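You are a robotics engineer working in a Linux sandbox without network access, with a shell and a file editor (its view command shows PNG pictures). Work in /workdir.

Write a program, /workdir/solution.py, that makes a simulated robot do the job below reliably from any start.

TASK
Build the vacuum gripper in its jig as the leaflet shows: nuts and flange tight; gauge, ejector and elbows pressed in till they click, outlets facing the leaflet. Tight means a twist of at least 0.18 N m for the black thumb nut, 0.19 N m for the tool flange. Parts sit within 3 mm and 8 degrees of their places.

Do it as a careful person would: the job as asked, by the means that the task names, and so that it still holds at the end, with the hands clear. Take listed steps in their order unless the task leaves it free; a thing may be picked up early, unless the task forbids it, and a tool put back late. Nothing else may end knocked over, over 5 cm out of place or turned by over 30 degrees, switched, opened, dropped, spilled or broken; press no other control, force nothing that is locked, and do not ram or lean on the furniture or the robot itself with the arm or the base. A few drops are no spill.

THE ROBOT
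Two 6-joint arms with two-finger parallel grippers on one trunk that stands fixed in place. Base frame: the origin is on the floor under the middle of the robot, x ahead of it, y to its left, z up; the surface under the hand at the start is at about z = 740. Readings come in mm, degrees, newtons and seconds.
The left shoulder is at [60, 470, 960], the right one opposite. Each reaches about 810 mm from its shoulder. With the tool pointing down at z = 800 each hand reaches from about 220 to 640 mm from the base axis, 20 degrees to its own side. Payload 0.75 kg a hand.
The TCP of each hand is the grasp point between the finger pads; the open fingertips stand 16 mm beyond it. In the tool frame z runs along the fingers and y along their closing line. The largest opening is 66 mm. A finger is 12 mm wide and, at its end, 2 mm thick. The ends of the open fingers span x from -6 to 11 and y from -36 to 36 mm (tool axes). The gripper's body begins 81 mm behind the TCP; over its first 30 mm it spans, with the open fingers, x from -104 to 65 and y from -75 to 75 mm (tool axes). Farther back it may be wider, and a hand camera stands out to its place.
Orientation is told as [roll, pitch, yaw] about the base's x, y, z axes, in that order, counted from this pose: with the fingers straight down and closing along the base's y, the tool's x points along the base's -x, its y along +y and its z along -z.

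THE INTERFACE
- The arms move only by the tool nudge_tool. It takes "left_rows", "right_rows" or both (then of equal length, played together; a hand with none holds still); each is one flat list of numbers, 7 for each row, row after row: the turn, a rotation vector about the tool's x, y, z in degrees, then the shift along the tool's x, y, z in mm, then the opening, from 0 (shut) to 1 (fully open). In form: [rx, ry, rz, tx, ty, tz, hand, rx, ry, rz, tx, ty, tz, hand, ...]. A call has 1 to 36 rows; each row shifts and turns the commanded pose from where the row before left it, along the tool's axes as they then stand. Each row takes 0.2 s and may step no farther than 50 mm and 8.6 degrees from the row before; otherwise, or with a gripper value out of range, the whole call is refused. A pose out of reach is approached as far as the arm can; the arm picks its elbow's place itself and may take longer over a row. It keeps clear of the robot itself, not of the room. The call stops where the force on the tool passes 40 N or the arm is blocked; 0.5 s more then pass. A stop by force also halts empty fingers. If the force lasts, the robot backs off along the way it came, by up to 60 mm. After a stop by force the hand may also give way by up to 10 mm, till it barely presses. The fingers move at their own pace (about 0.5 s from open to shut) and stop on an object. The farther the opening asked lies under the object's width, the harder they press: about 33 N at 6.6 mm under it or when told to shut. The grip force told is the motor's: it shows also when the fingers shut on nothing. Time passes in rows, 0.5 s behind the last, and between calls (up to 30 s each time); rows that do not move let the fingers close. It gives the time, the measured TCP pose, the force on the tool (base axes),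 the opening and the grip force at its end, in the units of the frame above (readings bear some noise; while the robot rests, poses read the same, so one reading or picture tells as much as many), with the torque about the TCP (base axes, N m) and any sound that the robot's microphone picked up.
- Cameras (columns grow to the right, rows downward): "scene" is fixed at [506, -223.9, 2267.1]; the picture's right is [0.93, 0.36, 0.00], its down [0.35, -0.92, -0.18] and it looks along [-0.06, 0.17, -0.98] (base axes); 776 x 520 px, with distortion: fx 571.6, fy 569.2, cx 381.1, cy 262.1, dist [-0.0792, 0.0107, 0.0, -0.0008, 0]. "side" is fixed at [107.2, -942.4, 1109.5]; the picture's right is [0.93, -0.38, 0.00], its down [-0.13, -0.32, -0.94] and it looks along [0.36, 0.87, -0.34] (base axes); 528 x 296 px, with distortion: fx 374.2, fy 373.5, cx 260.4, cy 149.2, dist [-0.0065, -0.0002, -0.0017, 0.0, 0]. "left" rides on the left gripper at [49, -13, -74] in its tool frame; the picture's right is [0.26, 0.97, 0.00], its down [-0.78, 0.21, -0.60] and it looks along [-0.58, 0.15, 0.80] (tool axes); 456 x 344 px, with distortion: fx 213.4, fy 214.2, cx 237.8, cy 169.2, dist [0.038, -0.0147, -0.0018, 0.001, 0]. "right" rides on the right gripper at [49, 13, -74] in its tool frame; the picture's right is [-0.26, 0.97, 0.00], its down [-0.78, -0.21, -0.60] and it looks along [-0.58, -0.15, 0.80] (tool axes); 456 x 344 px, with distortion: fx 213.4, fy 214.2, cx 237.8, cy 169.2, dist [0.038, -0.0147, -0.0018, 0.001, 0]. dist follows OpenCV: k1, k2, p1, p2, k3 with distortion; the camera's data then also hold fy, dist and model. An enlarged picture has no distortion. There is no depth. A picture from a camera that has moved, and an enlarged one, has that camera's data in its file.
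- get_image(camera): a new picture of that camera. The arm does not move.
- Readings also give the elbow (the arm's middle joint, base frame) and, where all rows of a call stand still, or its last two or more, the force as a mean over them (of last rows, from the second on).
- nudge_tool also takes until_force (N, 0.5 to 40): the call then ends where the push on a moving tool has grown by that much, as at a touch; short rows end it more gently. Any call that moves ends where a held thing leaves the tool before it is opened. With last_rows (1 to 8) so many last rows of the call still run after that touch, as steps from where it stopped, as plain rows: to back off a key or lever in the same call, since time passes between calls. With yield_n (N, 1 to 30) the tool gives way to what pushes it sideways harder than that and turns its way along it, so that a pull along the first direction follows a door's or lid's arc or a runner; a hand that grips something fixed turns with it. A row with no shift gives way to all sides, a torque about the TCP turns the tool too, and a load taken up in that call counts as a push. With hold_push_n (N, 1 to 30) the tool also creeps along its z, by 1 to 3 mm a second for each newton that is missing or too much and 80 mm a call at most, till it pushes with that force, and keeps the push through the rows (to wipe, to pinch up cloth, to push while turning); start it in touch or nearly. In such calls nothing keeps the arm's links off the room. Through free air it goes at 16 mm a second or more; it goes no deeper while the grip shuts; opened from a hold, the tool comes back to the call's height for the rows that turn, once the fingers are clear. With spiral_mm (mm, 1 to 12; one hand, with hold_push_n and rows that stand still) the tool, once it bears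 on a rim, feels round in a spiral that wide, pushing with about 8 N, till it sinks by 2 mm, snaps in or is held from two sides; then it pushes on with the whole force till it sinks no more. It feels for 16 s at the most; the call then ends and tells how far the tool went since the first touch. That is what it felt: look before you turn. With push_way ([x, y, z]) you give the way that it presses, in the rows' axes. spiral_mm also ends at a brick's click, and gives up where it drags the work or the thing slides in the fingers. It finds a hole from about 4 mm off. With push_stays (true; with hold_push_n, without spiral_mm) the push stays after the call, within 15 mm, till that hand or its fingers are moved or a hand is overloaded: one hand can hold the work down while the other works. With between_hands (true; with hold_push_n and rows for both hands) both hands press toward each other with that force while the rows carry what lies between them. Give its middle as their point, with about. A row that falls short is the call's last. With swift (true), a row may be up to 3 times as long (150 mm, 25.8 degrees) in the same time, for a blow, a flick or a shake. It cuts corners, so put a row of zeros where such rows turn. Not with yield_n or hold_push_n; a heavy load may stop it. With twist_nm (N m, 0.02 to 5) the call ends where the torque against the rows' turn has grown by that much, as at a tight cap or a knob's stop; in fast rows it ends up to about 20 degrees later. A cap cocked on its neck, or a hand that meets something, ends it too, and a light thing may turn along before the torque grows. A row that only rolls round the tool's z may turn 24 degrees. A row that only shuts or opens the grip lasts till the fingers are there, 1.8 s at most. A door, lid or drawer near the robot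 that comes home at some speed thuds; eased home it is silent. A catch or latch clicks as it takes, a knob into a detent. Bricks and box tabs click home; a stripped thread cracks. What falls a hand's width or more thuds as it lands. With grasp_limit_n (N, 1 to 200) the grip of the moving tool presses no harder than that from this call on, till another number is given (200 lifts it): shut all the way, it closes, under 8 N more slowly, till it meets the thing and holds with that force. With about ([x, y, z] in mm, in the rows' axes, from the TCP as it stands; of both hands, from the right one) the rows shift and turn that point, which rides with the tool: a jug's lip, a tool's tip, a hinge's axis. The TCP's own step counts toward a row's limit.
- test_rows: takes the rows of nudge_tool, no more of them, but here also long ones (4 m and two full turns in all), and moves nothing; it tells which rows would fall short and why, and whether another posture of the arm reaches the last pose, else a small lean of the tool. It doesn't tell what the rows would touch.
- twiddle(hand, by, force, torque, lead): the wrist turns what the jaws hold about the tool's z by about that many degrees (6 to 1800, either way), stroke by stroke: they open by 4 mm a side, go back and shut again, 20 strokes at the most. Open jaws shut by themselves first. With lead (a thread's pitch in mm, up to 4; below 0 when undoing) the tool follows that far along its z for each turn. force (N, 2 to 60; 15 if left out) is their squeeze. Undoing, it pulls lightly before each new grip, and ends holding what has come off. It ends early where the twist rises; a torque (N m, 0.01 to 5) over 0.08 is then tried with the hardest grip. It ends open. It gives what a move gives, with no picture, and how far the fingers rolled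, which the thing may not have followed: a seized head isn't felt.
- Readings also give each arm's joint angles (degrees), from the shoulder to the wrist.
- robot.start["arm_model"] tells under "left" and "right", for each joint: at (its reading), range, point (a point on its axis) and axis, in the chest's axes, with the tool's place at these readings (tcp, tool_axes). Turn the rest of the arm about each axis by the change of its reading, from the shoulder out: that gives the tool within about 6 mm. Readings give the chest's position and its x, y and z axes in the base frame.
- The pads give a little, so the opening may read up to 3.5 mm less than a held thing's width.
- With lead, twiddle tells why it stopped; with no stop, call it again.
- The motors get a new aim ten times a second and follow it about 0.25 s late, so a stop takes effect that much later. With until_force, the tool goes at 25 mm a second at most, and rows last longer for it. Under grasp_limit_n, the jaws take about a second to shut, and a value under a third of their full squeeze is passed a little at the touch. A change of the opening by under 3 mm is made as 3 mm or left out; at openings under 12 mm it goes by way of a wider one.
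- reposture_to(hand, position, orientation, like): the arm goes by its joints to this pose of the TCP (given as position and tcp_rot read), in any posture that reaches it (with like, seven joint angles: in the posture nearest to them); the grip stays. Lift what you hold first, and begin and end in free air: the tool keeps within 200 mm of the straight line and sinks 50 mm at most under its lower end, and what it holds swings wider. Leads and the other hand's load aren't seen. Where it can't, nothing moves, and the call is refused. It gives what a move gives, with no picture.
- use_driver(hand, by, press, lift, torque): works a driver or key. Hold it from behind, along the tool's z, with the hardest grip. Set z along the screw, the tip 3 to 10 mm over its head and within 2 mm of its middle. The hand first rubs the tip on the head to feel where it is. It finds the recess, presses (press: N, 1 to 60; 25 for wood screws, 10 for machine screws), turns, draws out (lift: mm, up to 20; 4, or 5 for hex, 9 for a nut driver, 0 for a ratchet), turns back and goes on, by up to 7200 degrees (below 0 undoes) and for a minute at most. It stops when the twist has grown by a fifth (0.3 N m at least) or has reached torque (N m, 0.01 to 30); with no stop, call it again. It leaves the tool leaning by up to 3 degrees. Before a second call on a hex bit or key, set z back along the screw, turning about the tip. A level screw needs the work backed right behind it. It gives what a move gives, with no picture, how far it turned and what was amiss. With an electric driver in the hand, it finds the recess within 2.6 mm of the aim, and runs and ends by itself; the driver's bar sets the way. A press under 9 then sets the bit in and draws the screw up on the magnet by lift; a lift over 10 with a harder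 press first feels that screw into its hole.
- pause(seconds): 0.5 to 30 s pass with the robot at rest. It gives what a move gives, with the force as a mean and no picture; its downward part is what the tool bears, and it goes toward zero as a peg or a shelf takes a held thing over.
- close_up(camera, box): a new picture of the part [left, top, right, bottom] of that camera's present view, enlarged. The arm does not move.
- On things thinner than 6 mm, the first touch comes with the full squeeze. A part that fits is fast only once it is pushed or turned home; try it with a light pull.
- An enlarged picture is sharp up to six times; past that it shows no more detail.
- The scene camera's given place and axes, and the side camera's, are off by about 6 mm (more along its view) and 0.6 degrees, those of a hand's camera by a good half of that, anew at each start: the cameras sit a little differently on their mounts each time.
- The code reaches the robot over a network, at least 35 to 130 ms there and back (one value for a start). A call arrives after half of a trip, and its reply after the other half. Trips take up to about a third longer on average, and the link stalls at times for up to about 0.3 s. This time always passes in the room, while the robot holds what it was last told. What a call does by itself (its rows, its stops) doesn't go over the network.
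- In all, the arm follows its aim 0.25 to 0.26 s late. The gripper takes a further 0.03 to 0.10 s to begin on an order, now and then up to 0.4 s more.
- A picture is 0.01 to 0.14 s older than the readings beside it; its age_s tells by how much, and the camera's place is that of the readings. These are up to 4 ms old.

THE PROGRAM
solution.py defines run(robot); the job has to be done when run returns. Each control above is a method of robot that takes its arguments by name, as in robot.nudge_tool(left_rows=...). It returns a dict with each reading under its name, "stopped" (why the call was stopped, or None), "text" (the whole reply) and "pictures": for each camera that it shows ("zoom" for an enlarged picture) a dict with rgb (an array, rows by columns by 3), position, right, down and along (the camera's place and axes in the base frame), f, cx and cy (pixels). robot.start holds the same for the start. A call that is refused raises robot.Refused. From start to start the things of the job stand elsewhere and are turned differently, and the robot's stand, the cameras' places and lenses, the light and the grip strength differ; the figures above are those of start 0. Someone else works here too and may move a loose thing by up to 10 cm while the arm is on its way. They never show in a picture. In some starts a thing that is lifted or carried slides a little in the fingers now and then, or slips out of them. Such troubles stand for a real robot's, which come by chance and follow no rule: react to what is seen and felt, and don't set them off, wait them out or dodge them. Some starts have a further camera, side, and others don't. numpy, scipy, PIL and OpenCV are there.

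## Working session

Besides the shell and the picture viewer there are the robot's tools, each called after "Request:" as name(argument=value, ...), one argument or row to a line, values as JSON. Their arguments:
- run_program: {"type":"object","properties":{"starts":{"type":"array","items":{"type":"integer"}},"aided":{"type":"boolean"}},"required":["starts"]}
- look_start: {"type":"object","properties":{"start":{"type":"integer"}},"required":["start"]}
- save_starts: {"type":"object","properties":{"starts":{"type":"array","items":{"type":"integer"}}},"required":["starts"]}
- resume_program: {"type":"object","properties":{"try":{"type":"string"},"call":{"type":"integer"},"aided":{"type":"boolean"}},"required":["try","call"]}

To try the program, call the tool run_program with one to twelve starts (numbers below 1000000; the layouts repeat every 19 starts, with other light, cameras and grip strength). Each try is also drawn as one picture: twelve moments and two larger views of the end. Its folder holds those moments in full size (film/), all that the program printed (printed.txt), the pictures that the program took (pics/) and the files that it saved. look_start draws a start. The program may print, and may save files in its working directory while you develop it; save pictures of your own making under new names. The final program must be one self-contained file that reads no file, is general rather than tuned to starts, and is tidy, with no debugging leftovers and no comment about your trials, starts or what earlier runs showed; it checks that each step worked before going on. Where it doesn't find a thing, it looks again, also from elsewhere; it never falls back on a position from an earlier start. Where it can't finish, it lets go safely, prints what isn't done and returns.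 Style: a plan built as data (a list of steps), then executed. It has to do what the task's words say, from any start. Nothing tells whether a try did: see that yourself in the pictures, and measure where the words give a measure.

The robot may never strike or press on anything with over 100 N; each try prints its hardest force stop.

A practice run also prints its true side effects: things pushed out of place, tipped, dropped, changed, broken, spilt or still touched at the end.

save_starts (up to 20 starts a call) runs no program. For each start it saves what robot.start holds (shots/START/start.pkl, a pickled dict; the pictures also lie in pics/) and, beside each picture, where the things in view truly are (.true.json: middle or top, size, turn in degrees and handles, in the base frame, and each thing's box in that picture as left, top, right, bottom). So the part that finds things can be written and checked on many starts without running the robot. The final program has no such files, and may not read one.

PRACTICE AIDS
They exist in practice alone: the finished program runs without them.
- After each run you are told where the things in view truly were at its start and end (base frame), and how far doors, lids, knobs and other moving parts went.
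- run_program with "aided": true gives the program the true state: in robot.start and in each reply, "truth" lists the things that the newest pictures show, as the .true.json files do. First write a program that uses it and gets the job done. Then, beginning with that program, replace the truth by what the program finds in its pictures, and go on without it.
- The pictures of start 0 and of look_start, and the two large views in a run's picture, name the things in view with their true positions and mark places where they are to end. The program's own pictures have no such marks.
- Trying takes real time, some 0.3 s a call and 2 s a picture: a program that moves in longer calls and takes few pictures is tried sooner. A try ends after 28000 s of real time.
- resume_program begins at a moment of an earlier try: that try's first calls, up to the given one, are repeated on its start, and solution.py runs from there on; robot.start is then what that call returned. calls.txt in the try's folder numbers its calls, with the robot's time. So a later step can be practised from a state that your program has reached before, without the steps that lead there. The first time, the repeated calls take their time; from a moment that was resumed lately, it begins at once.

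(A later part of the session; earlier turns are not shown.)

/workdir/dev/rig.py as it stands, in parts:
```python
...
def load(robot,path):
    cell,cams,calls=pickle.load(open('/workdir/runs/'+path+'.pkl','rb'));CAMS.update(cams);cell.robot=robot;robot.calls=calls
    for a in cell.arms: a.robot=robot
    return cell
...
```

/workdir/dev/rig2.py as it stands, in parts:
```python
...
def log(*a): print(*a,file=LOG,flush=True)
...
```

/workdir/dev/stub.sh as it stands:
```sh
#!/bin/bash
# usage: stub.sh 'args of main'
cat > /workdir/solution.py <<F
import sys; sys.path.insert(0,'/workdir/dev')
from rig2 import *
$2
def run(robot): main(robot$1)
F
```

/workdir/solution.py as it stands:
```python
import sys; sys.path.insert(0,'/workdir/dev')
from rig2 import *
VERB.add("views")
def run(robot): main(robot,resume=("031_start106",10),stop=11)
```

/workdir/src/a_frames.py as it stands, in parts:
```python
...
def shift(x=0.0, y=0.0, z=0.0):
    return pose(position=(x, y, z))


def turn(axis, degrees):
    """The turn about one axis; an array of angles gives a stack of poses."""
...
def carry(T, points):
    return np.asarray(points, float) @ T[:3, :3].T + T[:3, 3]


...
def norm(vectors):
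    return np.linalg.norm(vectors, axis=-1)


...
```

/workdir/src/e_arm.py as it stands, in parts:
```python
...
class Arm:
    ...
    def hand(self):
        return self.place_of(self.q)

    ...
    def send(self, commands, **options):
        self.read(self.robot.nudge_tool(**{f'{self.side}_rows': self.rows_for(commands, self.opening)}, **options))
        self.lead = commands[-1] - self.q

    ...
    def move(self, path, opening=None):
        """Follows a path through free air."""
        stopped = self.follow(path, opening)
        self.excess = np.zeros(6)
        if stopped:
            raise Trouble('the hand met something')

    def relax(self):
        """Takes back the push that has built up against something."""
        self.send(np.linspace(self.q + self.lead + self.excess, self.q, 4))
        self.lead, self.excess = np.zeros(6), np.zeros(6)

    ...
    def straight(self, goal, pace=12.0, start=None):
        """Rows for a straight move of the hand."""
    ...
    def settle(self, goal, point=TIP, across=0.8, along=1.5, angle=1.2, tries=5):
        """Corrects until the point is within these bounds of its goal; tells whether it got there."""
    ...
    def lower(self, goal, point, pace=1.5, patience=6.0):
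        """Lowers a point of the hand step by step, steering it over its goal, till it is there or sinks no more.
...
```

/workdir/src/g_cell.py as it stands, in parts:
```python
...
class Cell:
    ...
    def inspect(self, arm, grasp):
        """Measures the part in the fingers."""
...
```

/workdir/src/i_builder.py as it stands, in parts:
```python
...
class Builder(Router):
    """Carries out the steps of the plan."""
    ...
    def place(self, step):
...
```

```bash
cd /workdir; grep -n "STEP 2[3-9]\|hop.*elbow" runs/031_start104/out.txt | cut -c1-140; cat > dev/x1.py <<'E'
from rig2 import *
def shove(arm,point,most,step=2.0,hold=0.):
    start,weights=arm.hand,1/np.array([.5,.5,1,1.5,1.5,1.5]);z0=carry(start,point)[2];out=[]
    arm.relax()
    for _ in range(int(1.6*most/step)):
        slopes,miss=arm.slopes(point),arm.miss(start,point)*[1,1,0,1,1,1]
        harder=-np.degrees(np.degrees(slopes[2])*step/1000/STIFFNESS)
        back=hold*np.linalg.lstsq(slopes*weights[:,None],miss*weights,rcond=1e-3)[0]
        arm.send([arm.q+arm.lead,arm.q+arm.lead+harder+back])
        d=-arm.miss(start,point)[:3];out.append('(%.1f,%.1f,%.1f|%d)'%(*d,arm.force[2]))
        if d[2]<-2.5 or arm.force[2]>most: break
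    arm.relax();log('      shove',*out);return d[2]<-2.5
_ins=Builder.insert
def ins(s,arm,grasp,place):
    if arm.load.kind!='elbow' or arm.side!='left': return _ins(s,arm,grasp,place)
    REC[0]=False;rnd=np.random.default_rng(0);seen=place@shift(0,0,0);centre=np.array([.3,1.])
    for k in range(30):
        off=centre+rnd.normal(0,.7,2);hand,point=shift(*off)@seen@inverse(arm.load.T),arm.load.T[:3,3]
        arm.settle(shift(z=15)@hand,point,across=.7,along=2.5);c0=RB[0].calls
        r=arm.lower(shift(z=4)@hand,point,1.5)+4
        log('T%d'%k,off.round(1),'IN' if r<7 else 'blocked',*['(%.1f,%.1f,%.1f|%d)'%(*(t[7][:3,3]-seen[:3,3]),t[8][2]) for t in RB[0].tr if t[0]>c0][-7:])
        if r>=7: log('      ->',shove(arm,point,14,hold=k%2))
        arm.relax();h=(arm.hand@arm.load.T-seen)[2,3]
        arm.move(arm.straight(shift(z=17-h)@arm.hand,4));s.inspect(arm,grasp)
    raise Halt
Builder.insert=ins
E
dev/stub.sh ',resume=("031_start104",25),stop=26' 'from x1 import *'; cat /tmp/mc*.txt | grep TROUBLE | cut -c1-200; wc -l /tmp/mc*.txt
```

```text
261:STEP 23 place the ejector at -90 mm  call 1437 t 2231 real 2366 cpu 49
284:STEP 24 press the ejector at -90 mm  call 1535 t 2343 real 2476 cpu 52
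293:STEP 25 place the elbow at +177 mm  call 1562 t 2364 real 2504 cpu 52
294:  hop c1562 elbow right g30 lean 0/0 from [ 333. -327.    9.] to [338.  17.   9.] yaw -59
303:  hop c1590 elbow left g28 lean 34/56 from [338.  17.   9.] to [471. 223.  77.] yaw 0
339:STEP 26 press the elbow at +177 mm  call 1753 t 2548 real 2705 cpu 57
348:STEP 27 place the elbow at -177 mm  call 1777 t 2571 real 2736 cpu 58
349:  hop c1777 elbow right g28 lean 34/56 from [ 603. -394.    9.] to [ 473. -131.   77.] yaw -179
365:  hop c1831 elbow right g10 lean 0/0 from [ 473. -131.   77.] to [ 473. -131.   77.] yaw 0
376:STEP 28 press the elbow at -177 mm  call 1866 t 2668 real 2848 cpu 61
385:STEP 29 stand back  call 1890 t 2686 real 2876 cpu 61
17 /tmp/mc2.txt
```

Request:
resume_program(
  try="031_start104",
  call=1562,
)

```text
start 104: the program ran to its end; ended at 2885 s after 606 calls; force stops 0; side effects: hose elbow is still touched; picture: runs/034_start104/film.png
truly, at the start (base frame, mm): suction plunger middle [367.0, 126.0, 788.0], turned -69.0 degrees; blue spring middle [587.0, 322.0, 756.0], turned -46.0 degrees; suction plunger middle [422.0, 446.0, 788.0], turned 121.0 degrees; blue spring middle [652.0, 119.0, 756.0], turned 81.0 degrees; suction plunger middle [403.0, 293.0, 788.0], turned -71.0 degrees; blue spring middle [564.0, 257.0, 756.0], turned -109.0 degrees; suction plunger middle [575.0, 385.0, 788.0], turned 117.0 degrees; blue spring middle [523.0, 554.0, 756.0], turned -21.0 degrees; vacuum bar middle [567.0, 25.0, 750.0], turned -95.0 degrees; black thumb nut middle [342.0, -207.0, 747.0], turned 89.0 degrees; black thumb nut middle [353.0, 14.0, 747.0], turned 144.0 degrees; black thumb nut middle [378.0, -260.0, 747.0],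 turned -10.0 degrees; black thumb nut middle [720.0, -289.0, 747.0], turned -34.0 degrees; tool flange middle [668.0, -111.0, 766.0], turned -138.0 degrees; vacuum gauge middle [379.0, -66.0, 763.0], turned 155.0 degrees; vacuum ejector middle [305.0, -406.0, 750.0], turned -153.0 degrees
truly, at the end (base frame, mm): suction plunger middle [470.0, -86.0, 796.0], turned -91.0 degrees; blue spring middle [470.0, 95.0, 792.0], turned 155.0 degrees; suction plunger middle [470.0, 4.0, 796.0], turned -1.0 degrees; blue spring middle [470.0, 186.0, 792.0], turned 21.0 degrees; suction plunger middle [470.0, 186.0, 796.0], turned -1.0 degrees; blue spring middle [470.0, -86.0, 792.0], turned -67.0 degrees; suction plunger middle [470.0, 95.0, 796.0], turned 89.0 degrees; blue spring middle [470.0, 4.0, 792.0], turned 89.0 degrees; vacuum bar middle [470.0, 50.0, 818.0], turned -90.0 degrees; black thumb nut middle [470.0, 95.0, 835.0], turned 11.0 degrees; black thumb nut middle [470.0, 4.0, 835.0], turned 29.0 degrees; black thumb nut middle [470.0, -86.0, 835.0], turned -12.0 degrees; black thumb nut middle [470.0, 186.0, 835.0], turned -173.0 degrees; tool flange middle [470.0, 50.0, 842.0], turned -171.0 degrees; vacuum gauge middle [470.0, 141.0, 839.0], turned 141.0 degrees; vacuum ejector middle [481.0, -40.0, 836.0], turned -91.0 degrees
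```

```bash
cd /workdir; grep -v '^    #\|held\|  lower' runs/034_start104/out.txt | cut -c1-190; cat /tmp/mc*.txt | grep TROUBLE | cut -c1-200; wc -l /tmp/mc*.txt
```

```text
STEP 25 place the elbow at +177 mm  call 1562 t 0 real 2461 cpu 2
  hop c1562 elbow right g32 lean 0/0 from [ 333. -327.    9.] to [338.  17.   9.] yaw -59
  hop c1592 elbow left g26 lean 34/56 from [338.  17.   9.] to [471. 223.  77.] yaw 0
T0 [0.4 0.9] IN (1.2,1.2,9.7|2) (0.3,1.1,6.6|2) (1.3,1.0,5.6|3) (1.8,0.9,5.6|4) (1.4,0.9,4.7|4) (1.7,0.9,4.4|2) (1.6,1.3,3.1|2)
T1 [0.7 1.1] blocked (1.8,0.6,14.0|2) (0.4,1.1,10.2|2) (0.6,0.8,9.5|2) (0.7,0.7,9.5|5) (0.8,0.7,9.4|6) (1.1,0.8,9.3|6) (1.2,0.8,9.2|9)
      shove (-0.4,0.8,-1.1|0) (-0.7,1.0,-3.3|3)
      -> True
T2 [-0.1  1.3] IN (-0.2,2.1,12.4|-4) (-1.9,1.0,11.3|-2) (-1.5,1.1,10.8|4) (-1.6,0.8,10.9|5) (0.4,0.8,9.4|5) (0.5,0.8,9.3|7) (-0.0,1.6,4.2|3)
T3 [1.2 1.7] IN (1.3,0.4,13.9|1) (0.5,1.0,13.3|3) (0.4,2.1,11.4|3) (1.5,2.1,11.7|1) (0.0,1.7,8.1|2) (-0.0,1.8,7.4|3) (0.0,1.6,3.9|2)
T4 [-0.2  0.1] blocked (0.1,0.0,12.5|2) (0.3,0.0,10.6|2) (0.8,-0.1,10.2|3) (0.8,0.0,10.1|5) (0.8,0.0,10.0|4) (0.9,0.1,10.0|5)
      shove (-1.1,1.4,-1.9|0) (-1.3,1.6,-3.9|1)
      -> True
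T5 [-0.1  1. ] IN (-0.0,0.7,12.3|2) (-0.6,1.1,10.5|2) (-0.7,1.3,9.4|2) (-0.8,1.3,7.9|2) (-0.2,1.2,5.5|2) (0.4,1.1,4.4|3) (0.3,0.8,2.7|3)
T6 [-1.3  0.8] blocked (-3.0,0.0,13.7|2) (-0.7,1.0,11.5|2) (-0.6,0.3,9.9|4) (-0.5,0.2,9.9|3) (-0.8,0.4,9.8|4) (-0.7,0.3,9.7|6) (-0.7,0.3,9.8|6)
      shove (-1.1,0.1,0.2|2) (-1.6,0.6,0.2|5) (-2.0,1.7,0.0|10) (-1.4,4.2,-0.6|13) (-0.8,12.6,-3.5|14)
      -> True
T7 [-0.6  0.5] blocked (-2.0,0.5,12.1|2) (-1.7,0.6,9.6|1) (-0.3,0.3,8.2|1) (0.1,0.0,8.0|3) (0.8,0.2,7.9|5) (0.8,0.1,7.9|5) (1.1,-0.1,7.9|8)
      shove (-0.2,-0.2,-0.0|1) (-0.5,-0.0,0.0|4) (-0.8,4.8,-2.3|7) (-0.3,8.3,-4.6|11)
      -> True
T8 [-0.1  0.8] blocked (-0.7,0.4,13.2|1) (-1.2,0.4,11.7|1) (-0.5,0.4,9.6|0) (-0.2,0.4,8.9|1) (0.6,-0.2,8.9|2) (1.2,-0.1,8.8|8) (1.9,-0.0,8.8|9)
      shove (-0.6,-0.0,0.3|1) (-0.6,0.1,0.3|3) (-1.0,3.2,-0.8|5) (-0.6,6.2,-2.3|8) (-0.6,10.5,-4.9|9)
      -> True
T9 [0.6 1.7] blocked (0.8,0.9,14.5|0) (3.1,0.1,14.4|1) (-0.4,1.8,11.2|1) (-0.8,1.9,9.9|1) (1.2,0.6,9.8|5) (1.4,0.6,9.8|8) (1.7,0.5,9.7|9)
      shove (-0.7,0.2,1.2|0) (1.0,-0.7,0.2|1) (1.4,-0.7,0.1|8) (1.2,-0.6,0.1|8) (1.0,-0.5,0.1|8) (0.8,-0.3,0.1|9) (-0.2,2.2,-0.5|8) (-0.2,4.4,-1.6|11) (-0.1,5.2,-2.0|14) (0.3,5.8,-2.9|16)
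      -> True
T10 [0.2 2. ] IN (-0.0,1.9,12.8|0) (1.4,0.8,12.2|2) (1.0,0.8,11.0|4) (0.0,0.7,9.9|5) (-1.0,1.3,6.3|3) (-1.1,1.3,5.7|2) (-1.1,1.1,3.2|0)
T11 [-0.2  1.2] blocked (0.1,0.8,14.7|1) (0.6,0.4,14.3|3) (-1.6,2.7,11.3|2) (-1.4,2.7,11.2|8) (-1.1,2.7,11.1|10)
      shove (0.1,-3.3,-0.9|0) (-0.3,-3.2,-0.8|4) (-0.4,-2.9,-1.1|5) (-1.6,-2.3,-1.0|3) (-1.8,-2.2,-1.1|6) (-1.5,-2.0,-1.2|9) (-3.6,-1.6,-8.3|5)
      -> True
T12 [0.9 1.1] blocked (0.4,1.7,12.4|1) (-0.0,1.5,10.8|2) (-0.1,0.6,10.0|3) (-0.1,0.7,10.0|4) (-0.1,0.8,9.9|5) (0.1,0.6,9.8|7) (0.7,0.4,9.8|10)
      shove (-0.6,-4.1,1.3|3) (-0.5,-4.2,1.1|5) (-0.6,-4.2,1.2|8) (-0.7,-4.1,1.5|10) (-0.8,-4.1,1.5|13) (-0.7,-4.8,1.4|15)
      -> False
T13 [-0.2  0.4] IN (-1.2,1.5,10.4|1) (-1.3,1.1,10.0|3) (-0.1,-0.0,7.6|2) (-0.0,-0.0,7.4|3) (0.2,0.1,7.2|4) (0.2,0.1,5.7|3) (0.3,-0.1,3.2|2)
T14 [-0.   1.2] blocked (-1.2,1.3,11.3|1) (-0.4,1.8,10.7|1) (-0.3,1.9,10.6|3) (0.1,1.4,10.2|3) (0.4,1.3,10.0|5) (0.5,1.3,10.0|8) (0.6,0.9,9.9|10)
      shove (0.0,-0.1,-0.1|7) (-0.9,-1.2,-4.2|2)
      -> True
T15 [-0.4  0.9] IN (0.0,1.2,15.0|3) (-0.2,0.1,13.1|1) (-0.5,0.2,11.4|4) (-1.1,0.7,8.8|1) (-0.9,0.8,8.0|2) (-1.0,0.6,5.0|2) (-0.4,0.3,2.6|2)
T16 [0.2 1.4] blocked (0.5,1.3,13.3|-2) (-0.9,1.0,12.5|-2) (-0.8,1.6,10.7|2) (-0.8,1.5,10.7|3) (-0.1,1.3,10.4|3) (0.0,1.3,10.3|5) (0.3,1.2,10.2|6)
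      shove (-1.1,-1.2,-0.6|1) (-1.1,-1.3,-2.3|1) (-1.6,-1.3,-3.1|2)
      -> True
T17 [0.5 1.2] blocked (-0.4,1.6,13.8|0) (0.5,2.0,12.3|0) (1.0,1.5,11.4|0) (1.6,1.2,11.2|7) (1.6,1.3,11.2|7) (1.5,1.4,11.2|8) (1.5,1.4,11.2|8)
      shove (-1.0,-1.6,-0.3|3) (-1.7,-1.8,-0.7|1) (-1.5,-1.9,-0.8|4) (-1.5,-1.9,-0.8|6) (-1.4,-1.9,-1.1|9) (-1.0,-1.8,-1.1|13) (-0.9,-1.8,-1.2|17)
      -> False
T18 [-0.2  0.9] IN (0.1,-0.1,12.4|1) (-0.6,0.7,11.2|2) (-0.8,0.9,9.9|2) (-0.4,0.7,8.6|1) (0.2,0.8,6.4|2) (0.1,0.7,4.7|2) (-0.2,0.8,2.7|2)
T19 [0.8 2. ] blocked (0.7,1.8,12.9|2) (0.9,1.8,12.1|2) (1.2,1.5,10.8|4) (1.2,1.6,10.7|3) (1.0,1.7,10.6|5) (1.1,1.7,10.5|9)
      shove (-1.4,-3.2,0.9|0) (-0.6,-1.8,-0.6|5) (-0.7,-1.9,-0.6|4) (-0.5,-1.8,-0.7|6) (-0.5,-1.8,-0.7|11) (-0.7,-1.7,-0.8|12) (-2.0,-1.0,-9.7|3)
      -> True
T20 [-0.6  2.1] blocked (0.1,1.6,15.0|1) (-1.3,2.7,12.6|1) (-1.2,2.9,11.3|1) (-0.7,2.6,11.1|7) (-0.4,2.7,11.2|9) (-0.5,2.6,11.2|8) (-0.3,2.6,11.1|10)
      shove (0.4,-2.3,0.8|0) (-1.1,-3.8,-0.0|3) (-1.4,-3.7,-0.1|3) (-0.6,-2.8,-1.2|9) (-0.7,-2.7,-1.2|10) (-0.4,-2.7,-1.4|13) (-0.6,-2.7,-1.5|12) (-0.7,-2.8,-1.7|16)
      -> False
T21 [1.2 1.5] blocked (2.2,2.1,14.9|-1) (2.6,1.2,13.5|0) (0.9,1.0,11.0|0) (1.0,1.0,10.9|2) (1.0,1.0,10.8|2) (1.0,1.0,10.8|6) (1.4,1.0,10.6|10)
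      shove (-1.9,-1.3,0.1|0) (-1.2,-2.2,0.2|1) (-0.1,-1.9,-0.2|7) (0.2,-1.8,-0.3|11) (0.0,-1.8,-0.3|11) (0.1,-1.7,-0.5|15)
      -> False
T22 [0.5 0.8] blocked (0.2,1.5,15.2|1) (0.6,1.4,14.4|1) (0.4,1.4,12.3|1) (0.6,1.4,11.0|1) (0.7,1.0,10.1|3) (1.0,0.8,9.8|7) (1.3,0.8,9.8|9)
      shove (-1.2,-1.7,0.9|1) (-1.2,-1.4,0.6|5) (-1.3,-1.3,0.1|7) (-1.2,-1.1,-4.0|4)
      -> True
T23 [1.3 2.4] blocked (3.1,1.7,15.3|-1) (1.7,2.9,13.8|0) (1.2,2.6,11.1|4) (0.2,3.5,11.5|1) (0.2,3.5,11.4|4) (0.8,3.5,11.3|8) (0.8,3.4,11.2|9)
      shove (0.3,0.1,0.2|2) (0.3,0.1,0.2|2) (-1.7,-2.2,-0.8|0) (-0.3,-3.4,-2.4|2) (-0.9,-2.7,-5.8|1)
      -> True
T24 [1.6 1.9] blocked (3.3,1.0,13.4|2) (2.2,1.8,11.3|4) (1.8,2.0,10.9|6) (1.7,1.9,10.8|6) (1.9,1.7,10.5|9) (1.9,1.6,10.4|10) (1.9,1.6,10.3|12)
      shove (-0.9,-1.0,0.1|0) (-1.9,-1.8,-1.5|0) (-1.9,-1.9,-1.9|2) (-2.1,-1.7,-3.4|1)
      -> True
T25 [0.6 0.2] IN (-0.5,1.0,10.4|2) (0.8,0.0,9.5|1) (0.8,-0.1,9.3|3) (1.0,-0.1,8.0|2) (0.9,-0.4,7.8|4) (0.9,-0.4,7.5|3) (0.3,0.3,3.7|0)
T26 [0.3 1.5] IN (-0.5,0.9,11.5|1) (-0.6,1.2,11.5|2) (-0.9,1.6,10.5|2) (-0.7,1.6,10.5|4) (-0.5,1.4,10.3|6) (1.3,0.5,7.2|2) (0.1,0.6,3.8|2)
T27 [-0.6  1.3] IN (-0.4,1.4,10.8|2) (-0.4,1.3,10.3|6) (-0.3,1.1,10.3|5) (-0.2,1.1,10.1|5) (-0.2,1.0,10.0|5) (-0.0,0.5,5.2|3) (-0.4,0.9,2.3|1)
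T28 [0.6 1.5] blocked (-0.1,2.0,14.4|0) (1.0,1.4,13.0|0) (3.0,-0.1,11.5|1) (2.1,0.3,11.2|1) (2.1,0.4,11.1|7) (2.1,0.6,11.0|8) (2.1,0.6,11.1|10)
      shove (-1.8,-0.7,-1.0|0) (-1.7,-0.5,-1.3|6) (-1.7,-0.6,-1.3|6) (-1.5,-0.5,-1.4|11) (-2.3,-1.2,-6.4|4)
      -> True
T29 [-0.5  0.5] blocked (0.2,-0.2,14.0|0) (-0.5,-0.5,12.5|0) (-0.5,-0.3,10.0|1) (-0.1,-0.3,9.9|2) (0.7,-0.2,9.9|3) (0.9,-0.2,9.8|6) (1.0,-0.1,9.8|9)
      shove (-0.7,-0.1,-3.6|0)
      -> True
END call 2168 t 2885 real 3164
   19 /tmp/mc2.txt
   19 /tmp/mc3.txt
   19 /tmp/mc4.txt
   57 total
```

```bash
cd /workdir; cat > dev/x1.py <<'E'
from rig2 import *
PAT=[np.zeros(2)]*2+[r*turn('z',a)[:2,0] for r,A in((1.3,(180,60,300)),(0,(0,)),(2.2,(0,120,240)),(1.3,(0,120,240)),(2.4,(180,60,300))) for a in A]
_ins=Builder.insert
def ins(s,arm,grasp,place):
    if arm.load.kind!='elbow' or arm.side!='left': return _ins(s,arm,grasp,place)
    REC[0]=False;rnd=np.random.default_rng(1);centre=np.array([.0,.8]);res={0:[],1:[],2:[]}
    for k in range(45):
        V=k%3
        if V==0: off=centre+rnd.normal(0,1.,2)
        seen=shift(*off)@place;point=arm.load.T[:3,3];c00=RB[0].calls;out=[]
        arm.settle(shift(z=15)@seen@inverse(arm.load.T),point,across=.7,along=2.5)
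        for n,p in enumerate(PAT):
            hand=shift(*p)@seen@inverse(arm.load.T)
            r=arm.lower(shift(z=4)@hand,point,1.5,3.0 if V==1 else 6.0)+4
            out.append('(%.1f,%.1f,%.1f|%d)'%(*(arm.hand@arm.load.T-place)[:3,3],arm.force[2]))
            if r<6: break
            arm.relax()
            if V==2: arm.move(arm.straight(shift(z=2.5)@arm.hand,6))
        res[V].append((n+1,RB[0].calls-c00))
        arm.relax();h=(arm.hand@arm.load.T-seen)[2,3];A=arm.load.T
        arm.move(arm.straight(shift(z=17-h)@arm.hand,4));s.inspect(arm,grasp)
        log('T%d V%d'%(k,V),(off-centre).round(1),*out[-6:],'n%d'%(n+1),'moved %.1f'%norm((A-arm.load.T)[:3,3]))
    for V in res: log(V,np.mean(res[V],0),[a for a,b in res[V]])
    raise Halt
Builder.insert=ins
E
dev/stub.sh ',resume=("031_start104",25),stop=26' 'from x1 import *'
```

```text
(no output)
```

Request:
resume_program(
  try="031_start104",
  call=1562,
)

```text
start 104: the program ran to its end; ended at 3377 s after 1217 calls; force stops 0; side effects: hose elbow is still touched; picture: runs/035_start104/film.png
truly, at the start (base frame, mm): suction plunger middle [367.0, 126.0, 788.0], turned -69.0 degrees; blue spring middle [587.0, 322.0, 756.0], turned -46.0 degrees; suction plunger middle [422.0, 446.0, 788.0], turned 121.0 degrees; blue spring middle [652.0, 119.0, 756.0], turned 81.0 degrees; suction plunger middle [403.0, 293.0, 788.0], turned -71.0 degrees; blue spring middle [564.0, 257.0, 756.0], turned -109.0 degrees; suction plunger middle [575.0, 385.0, 788.0], turned 117.0 degrees; blue spring middle [523.0, 554.0, 756.0], turned -21.0 degrees; vacuum bar middle [567.0, 25.0, 750.0], turned -95.0 degrees; black thumb nut middle [342.0, -207.0, 747.0], turned 89.0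 degrees; black thumb nut middle [353.0, 14.0, 747.0], turned 144.0 degrees; black thumb nut middle [378.0, -260.0, 747.0], turned -10.0 degrees; black thumb nut middle [720.0, -289.0, 747.0], turned -34.0 degrees; tool flange middle [668.0, -111.0, 766.0], turned -138.0 degrees; vacuum gauge middle [379.0, -66.0, 763.0], turned 155.0 degrees; vacuum ejector middle [305.0, -406.0, 750.0], turned -153.0 degrees
truly, at the end (base frame, mm): suction plunger middle [470.0, -86.0, 796.0], turned -91.0 degrees; suction plunger middle [469.0, 4.0, 796.0], turned 0.0 degrees; suction plunger middle [469.0, 186.0, 796.0], turned -1.0 degrees; blue spring middle [470.0, -86.0, 792.0], turned -67.0 degrees; suction plunger middle [469.0, 95.0, 796.0], turned 90.0 degrees; blue spring middle [469.0, 4.0, 792.0], turned 89.0 degrees; vacuum bar middle [470.0, 50.0, 818.0], turned -90.0 degrees; black thumb nut middle [469.0, 95.0, 835.0], turned 12.0 degrees; black thumb nut middle [469.0, 4.0, 835.0], turned 30.0 degrees; black thumb nut middle [470.0, -86.0, 835.0], turned -12.0 degrees; black thumb nut middle [469.0, 186.0, 835.0], turned -173.0 degrees; tool flange middle [470.0, 50.0, 842.0], turned -171.0 degrees; vacuum gauge middle [470.0, 141.0, 839.0], turned 141.0 degrees; vacuum ejector middle [481.0, -41.0, 836.0], turned -91.0 degrees; hose elbow middle [478.0, 228.0, 852.0], turned -90.0 degrees; hose elbow middle [594.0, -415.0, 748.0], turned 128.0 degrees
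```

```bash
cd /workdir; grep -v '^    #\|held\|  lower' runs/035_start104/out.txt | cut -c1-170
```

```text
STEP 25 place the elbow at +177 mm  call 1562 t 0 real 0 cpu 1
  hop c1562 elbow right g32 lean 0/0 from [ 333. -327.    9.] to [338.  17.   9.] yaw -59
  hop c1590 elbow left g26 lean 34/56 from [338.  17.   9.] to [471. 223.  77.] yaw 0
T0 V0 [0.3 0.8] (0.5,1.7,3.8|3) n1 moved 0.1
T1 V1 [0.3 0.8] (1.3,0.7,9.4|6) (0.4,1.2,3.7|2) n2 moved 0.0
T2 V2 [0.3 0.8] (0.3,1.3,3.3|3) n1 moved 0.1
T3 V0 [ 0.3 -1.3] (-0.3,-1.0,10.9|7) (1.1,-1.5,10.8|6) (2.4,-1.9,10.9|5) (0.3,-0.8,10.7|6) (3.3,-1.6,10.8|8) (-1.0,1.9,4.2|3) n8 moved 0.4
T4 V1 [ 0.3 -1.3] (-0.1,-1.4,10.6|5) (0.7,-1.5,10.6|7) (1.6,-2.8,10.6|7) (1.3,-1.7,10.7|5) (1.7,-1.7,10.7|7) (-1.6,2.0,1.7|2) n8 moved 0.4
T5 V2 [ 0.3 -1.3] (0.1,-1.1,10.7|7) (1.2,0.5,9.5|10) (2.2,-0.9,10.2|8) (1.7,-0.8,10.0|7) (2.2,-0.7,9.8|10) (-1.0,1.1,2.9|3) n8 moved 0.5
T6 V0 [0.9 0.4] (2.2,0.9,10.7|7) (1.4,0.9,9.7|9) (-0.5,1.5,3.0|3) n3 moved 0.1
T7 V1 [0.9 0.4] (3.3,0.9,10.8|6) (2.8,1.0,10.7|5) (-1.0,1.7,3.5|3) n3 moved 0.4
T8 V2 [0.9 0.4] (1.8,0.7,10.7|8) (0.7,0.7,3.7|3) n2 moved 0.4
T9 V0 [-0.5  0.6] (0.3,1.2,3.8|3) n1 moved 0.0
T10 V1 [-0.5  0.6] (-0.2,1.5,3.3|1) n1 moved 0.1
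T11 V2 [-0.5  0.6] (-0.7,1.7,1.6|3) n1 moved 0.2
T12 V0 [0.4 0.3] (-0.2,0.8,4.1|4) n1 moved 0.2
T13 V1 [0.4 0.3] (0.4,0.7,9.9|7) (0.4,0.7,9.8|6) (-1.1,1.8,3.6|3) n3 moved 0.3
T14 V2 [0.4 0.3] (1.2,0.9,10.4|7) (-1.1,1.4,4.3|3) n2 moved 0.3
T15 V0 [0.  0.5] (0.3,1.5,2.5|3) n1 moved 0.3
T16 V1 [0.  0.5] (0.8,1.5,9.9|6) (0.3,1.1,4.3|2) n2 moved 0.1
T17 V2 [0.  0.5] (-0.9,1.2,4.1|2) n1 moved 0.1
T18 V0 [-0.7 -0.2] (0.6,0.1,9.5|7) (-0.5,1.0,3.7|1) n2 moved 0.2
T19 V1 [-0.7 -0.2] (-0.6,0.9,3.5|3) n1 moved 0.1
T20 V2 [-0.7 -0.2] (-1.0,0.3,9.4|8) (-0.3,-0.2,9.8|10) (-1.3,0.2,9.7|7) (-0.7,1.3,3.9|1) n4 moved 0.2
T21 V0 [-0.5  0.6] (-1.0,1.7,3.1|2) n1 moved 0.5
T22 V1 [-0.5  0.6] (-0.0,1.8,3.2|2) n1 moved 0.1
T23 V2 [-0.5  0.6] (-0.6,0.7,3.8|2) n1 moved 0.1
T24 V0 [ 0.  -0.3] (2.7,0.9,10.0|9) (0.0,1.4,3.6|3) n2 moved 0.2
T25 V1 [ 0.  -0.3] (-1.0,-0.5,10.7|8) (0.0,-0.7,10.7|6) (-0.7,-0.7,10.9|6) (0.4,1.8,3.6|2) n4 moved 0.1
T26 V2 [ 0.  -0.3] (0.3,1.3,3.4|2) n1 moved 0.4
T27 V0 [-0.8 -0.3] (0.1,0.2,9.7|11) (0.3,0.3,9.1|7) (-2.8,1.5,4.1|2) n3 moved 0.4
T28 V1 [-0.8 -0.3] (-0.1,0.2,9.8|8) (-0.1,0.2,9.6|6) (-1.6,0.9,3.9|2) n3 moved 0.1
T29 V2 [-0.8 -0.3] (-1.4,1.2,3.1|3) n1 moved 0.2
T30 V0 [ 0.  -0.3] (1.2,-0.4,10.4|6) (0.3,-0.1,9.5|10) (-1.8,0.9,3.1|4) n3 moved 0.1
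T31 V1 [ 0.  -0.3] (-1.5,1.0,4.1|3) n1 moved 0.1
T32 V2 [ 0.  -0.3] (0.8,-0.0,9.8|8) (0.1,-0.0,9.4|6) (-0.7,0.5,2.9|1) n3 moved 0.6
T33 V0 [1.3 1. ] (2.7,1.4,10.2|8) (0.3,0.9,3.0|2) n2 moved 0.2
T34 V1 [1.3 1. ] (2.6,1.6,11.0|5) (0.5,1.2,4.0|2) n2 moved 0.1
T35 V2 [1.3 1. ] (-0.0,1.2,3.3|3) n1 moved 0.1
T36 V0 [-2.7 -1.9] (-1.6,-2.6,10.8|8) (-4.1,0.4,10.6|6) (-1.5,-1.6,10.7|8) (-3.7,-0.9,10.8|5) (-2.0,-0.9,10.8|7) (0.7,-3.9,10.8|8) n15 moved 0.3
T37 V1 [-2.7 -1.9] (-1.5,-1.3,10.9|5) (-3.3,0.1,11.0|7) (-2.5,0.0,10.8|6) (-3.4,-0.2,10.9|5) (-3.0,-0.2,10.8|7) (-1.6,-1.2,10.6|6) n15 moved 0.1
T38 V2 [-2.7 -1.9] (-0.2,-1.9,10.7|8) (-2.0,-0.8,10.8|9) (-2.3,-1.1,10.7|9) (-3.4,-0.8,10.6|11) (-2.8,-0.1,10.9|7) (-0.1,-2.3,10.8|10) n15 moved 1.6
T39 V0 [-0.2 -0.4] (0.4,1.1,3.7|3) n1 moved 0.1
T40 V1 [-0.2 -0.4] (-0.3,0.3,9.4|7) (0.3,0.5,9.4|7) (-1.0,1.0,4.4|2) n3 moved 0.1
T41 V2 [-0.2 -0.4] (0.2,0.3,9.7|9) (-0.6,0.6,2.3|3) n2 moved 0.2
T42 V0 [0.2 0.2] (-0.0,1.2,3.9|3) n1 moved 0.2
T43 V1 [0.2 0.2] (-0.1,0.8,3.5|3) n1 moved 0.3
T44 V2 [0.2 0.2] (-0.9,0.9,2.4|2) n1 moved 0.2
0 [ 3.   22.67] [1, 8, 3, 1, 1, 1, 2, 1, 2, 3, 3, 2, 15, 1, 1]
1 [ 3.33 21.87] [2, 8, 3, 1, 3, 2, 1, 1, 4, 3, 1, 2, 15, 3, 1]
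2 [ 2.93 24.47] [1, 8, 2, 1, 2, 1, 4, 1, 1, 1, 3, 1, 15, 2, 1]
END call 2779 t 3377 real 2101
```

```bash
cd /workdir; cat > /tmp/s.py <<'E'
import numpy as np,itertools
norm=lambda v:np.linalg.norm(v,axis=-1)
SPOTS=np.array(list(itertools.product(np.arange(-4,4.1,.4),repeat=2)))
def mk(a,b,sx,sy,c):
    def f(catches):
        odds=(1+norm(SPOTS)**2/a)**-3
        for k in catches:
            off=SPOTS-k[:2];odds=odds*(1-b*np.exp(-norm(off/(sx,sy))**2))
            if c and k[2]<max(x[2] for x in catches)-.6: odds=odds*(.1+np.exp(-(norm(off)/c)**4))
        return SPOTS[odds.argmax()]
    return f
OLD=[np.zeros(2)]*2+[r*np.array([np.cos(t),np.sin(t)]) for r,A in((1.6,(0,180,90,270)),(2.6,(45,225,135,315))) for t in np.radians(A)]
def sim(f,sd):
    r=np.random.default_rng(0);N=[]
    for _ in range(600):
        c=r.normal(0,sd,2);L=[]
        for n in range(1,31):
            p=f(L)+r.normal(0,[.7,.4]);d=p-c
            if norm(d/(1.7,.7))<1 and r.random()<.85: break
            L.append(np.r_[p+r.normal([.6,0],[.6,.2]),10.7-np.clip((2-norm(d/(1.2,1)))*1.2,0,1.2)+r.normal(0,.15)])
        N.append(n)
    N=np.array(N);return '%.1f >10:%.3f >20:%.3f'%(N.mean(),(N>10).mean(),(N>20).mean())
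print('old',[sim(lambda L:OLD[len(L)%10],s) for s in(.9,1.6)])
for p in((6,.6,1.8,.8,2.2),(6,.6,1.8,.8,0),(6,.8,2,1,2.2),(12,.7,2,1,2.2),(12,.8,2.2,1.2,2.4),(12,.8,2.2,1.2,0),(20,.7,2.2,1,2.4)): print(p,[sim(mk(*p),s) for s in(.9,1.6)])
E
python3 /tmp/s.py
```

```text
old ['5.8 >10:0.187 >20:0.065', '10.7 >10:0.353 >20:0.205']
(6, 0.6, 1.8, 0.8, 2.2) ['3.4 >10:0.035 >20:0.002', '8.1 >10:0.268 >20:0.093']
(6, 0.6, 1.8, 0.8, 0) ['4.3 >10:0.092 >20:0.025', '11.0 >10:0.397 >20:0.223']
(6, 0.8, 2, 1, 2.2) ['3.1 >10:0.025 >20:0.000', '7.3 >10:0.220 >20:0.072']
(12, 0.7, 2, 1, 2.2) ['3.2 >10:0.028 >20:0.002', '7.2 >10:0.205 >20:0.067']
(12, 0.8, 2.2, 1.2, 2.4) ['3.4 >10:0.033 >20:0.002', '6.4 >10:0.183 >20:0.028']
(12, 0.8, 2.2, 1.2, 0) ['6.0 >10:0.145 >20:0.102', '10.3 >10:0.340 >20:0.197']
(20, 0.7, 2.2, 1, 2.4) ['3.2 >10:0.020 >20:0.002', '6.4 >10:0.157 >20:0.030']
```

```bash
cd /workdir; ls; wc -l src/*.py
```

```text
dev
mont.py
pics
runs
shots
solution.py
src
start0
   88 src/a_frames.py
  183 src/b_shapes.py
  218 src/c_vision.py
  256 src/d_survey.py
  380 src/e_arm.py
  171 src/f_planner.py
  196 src/g_cell.py
   81 src/h_routes.py
  319 src/i_builder.py
   29 src/j_run.py
 1921 total
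```

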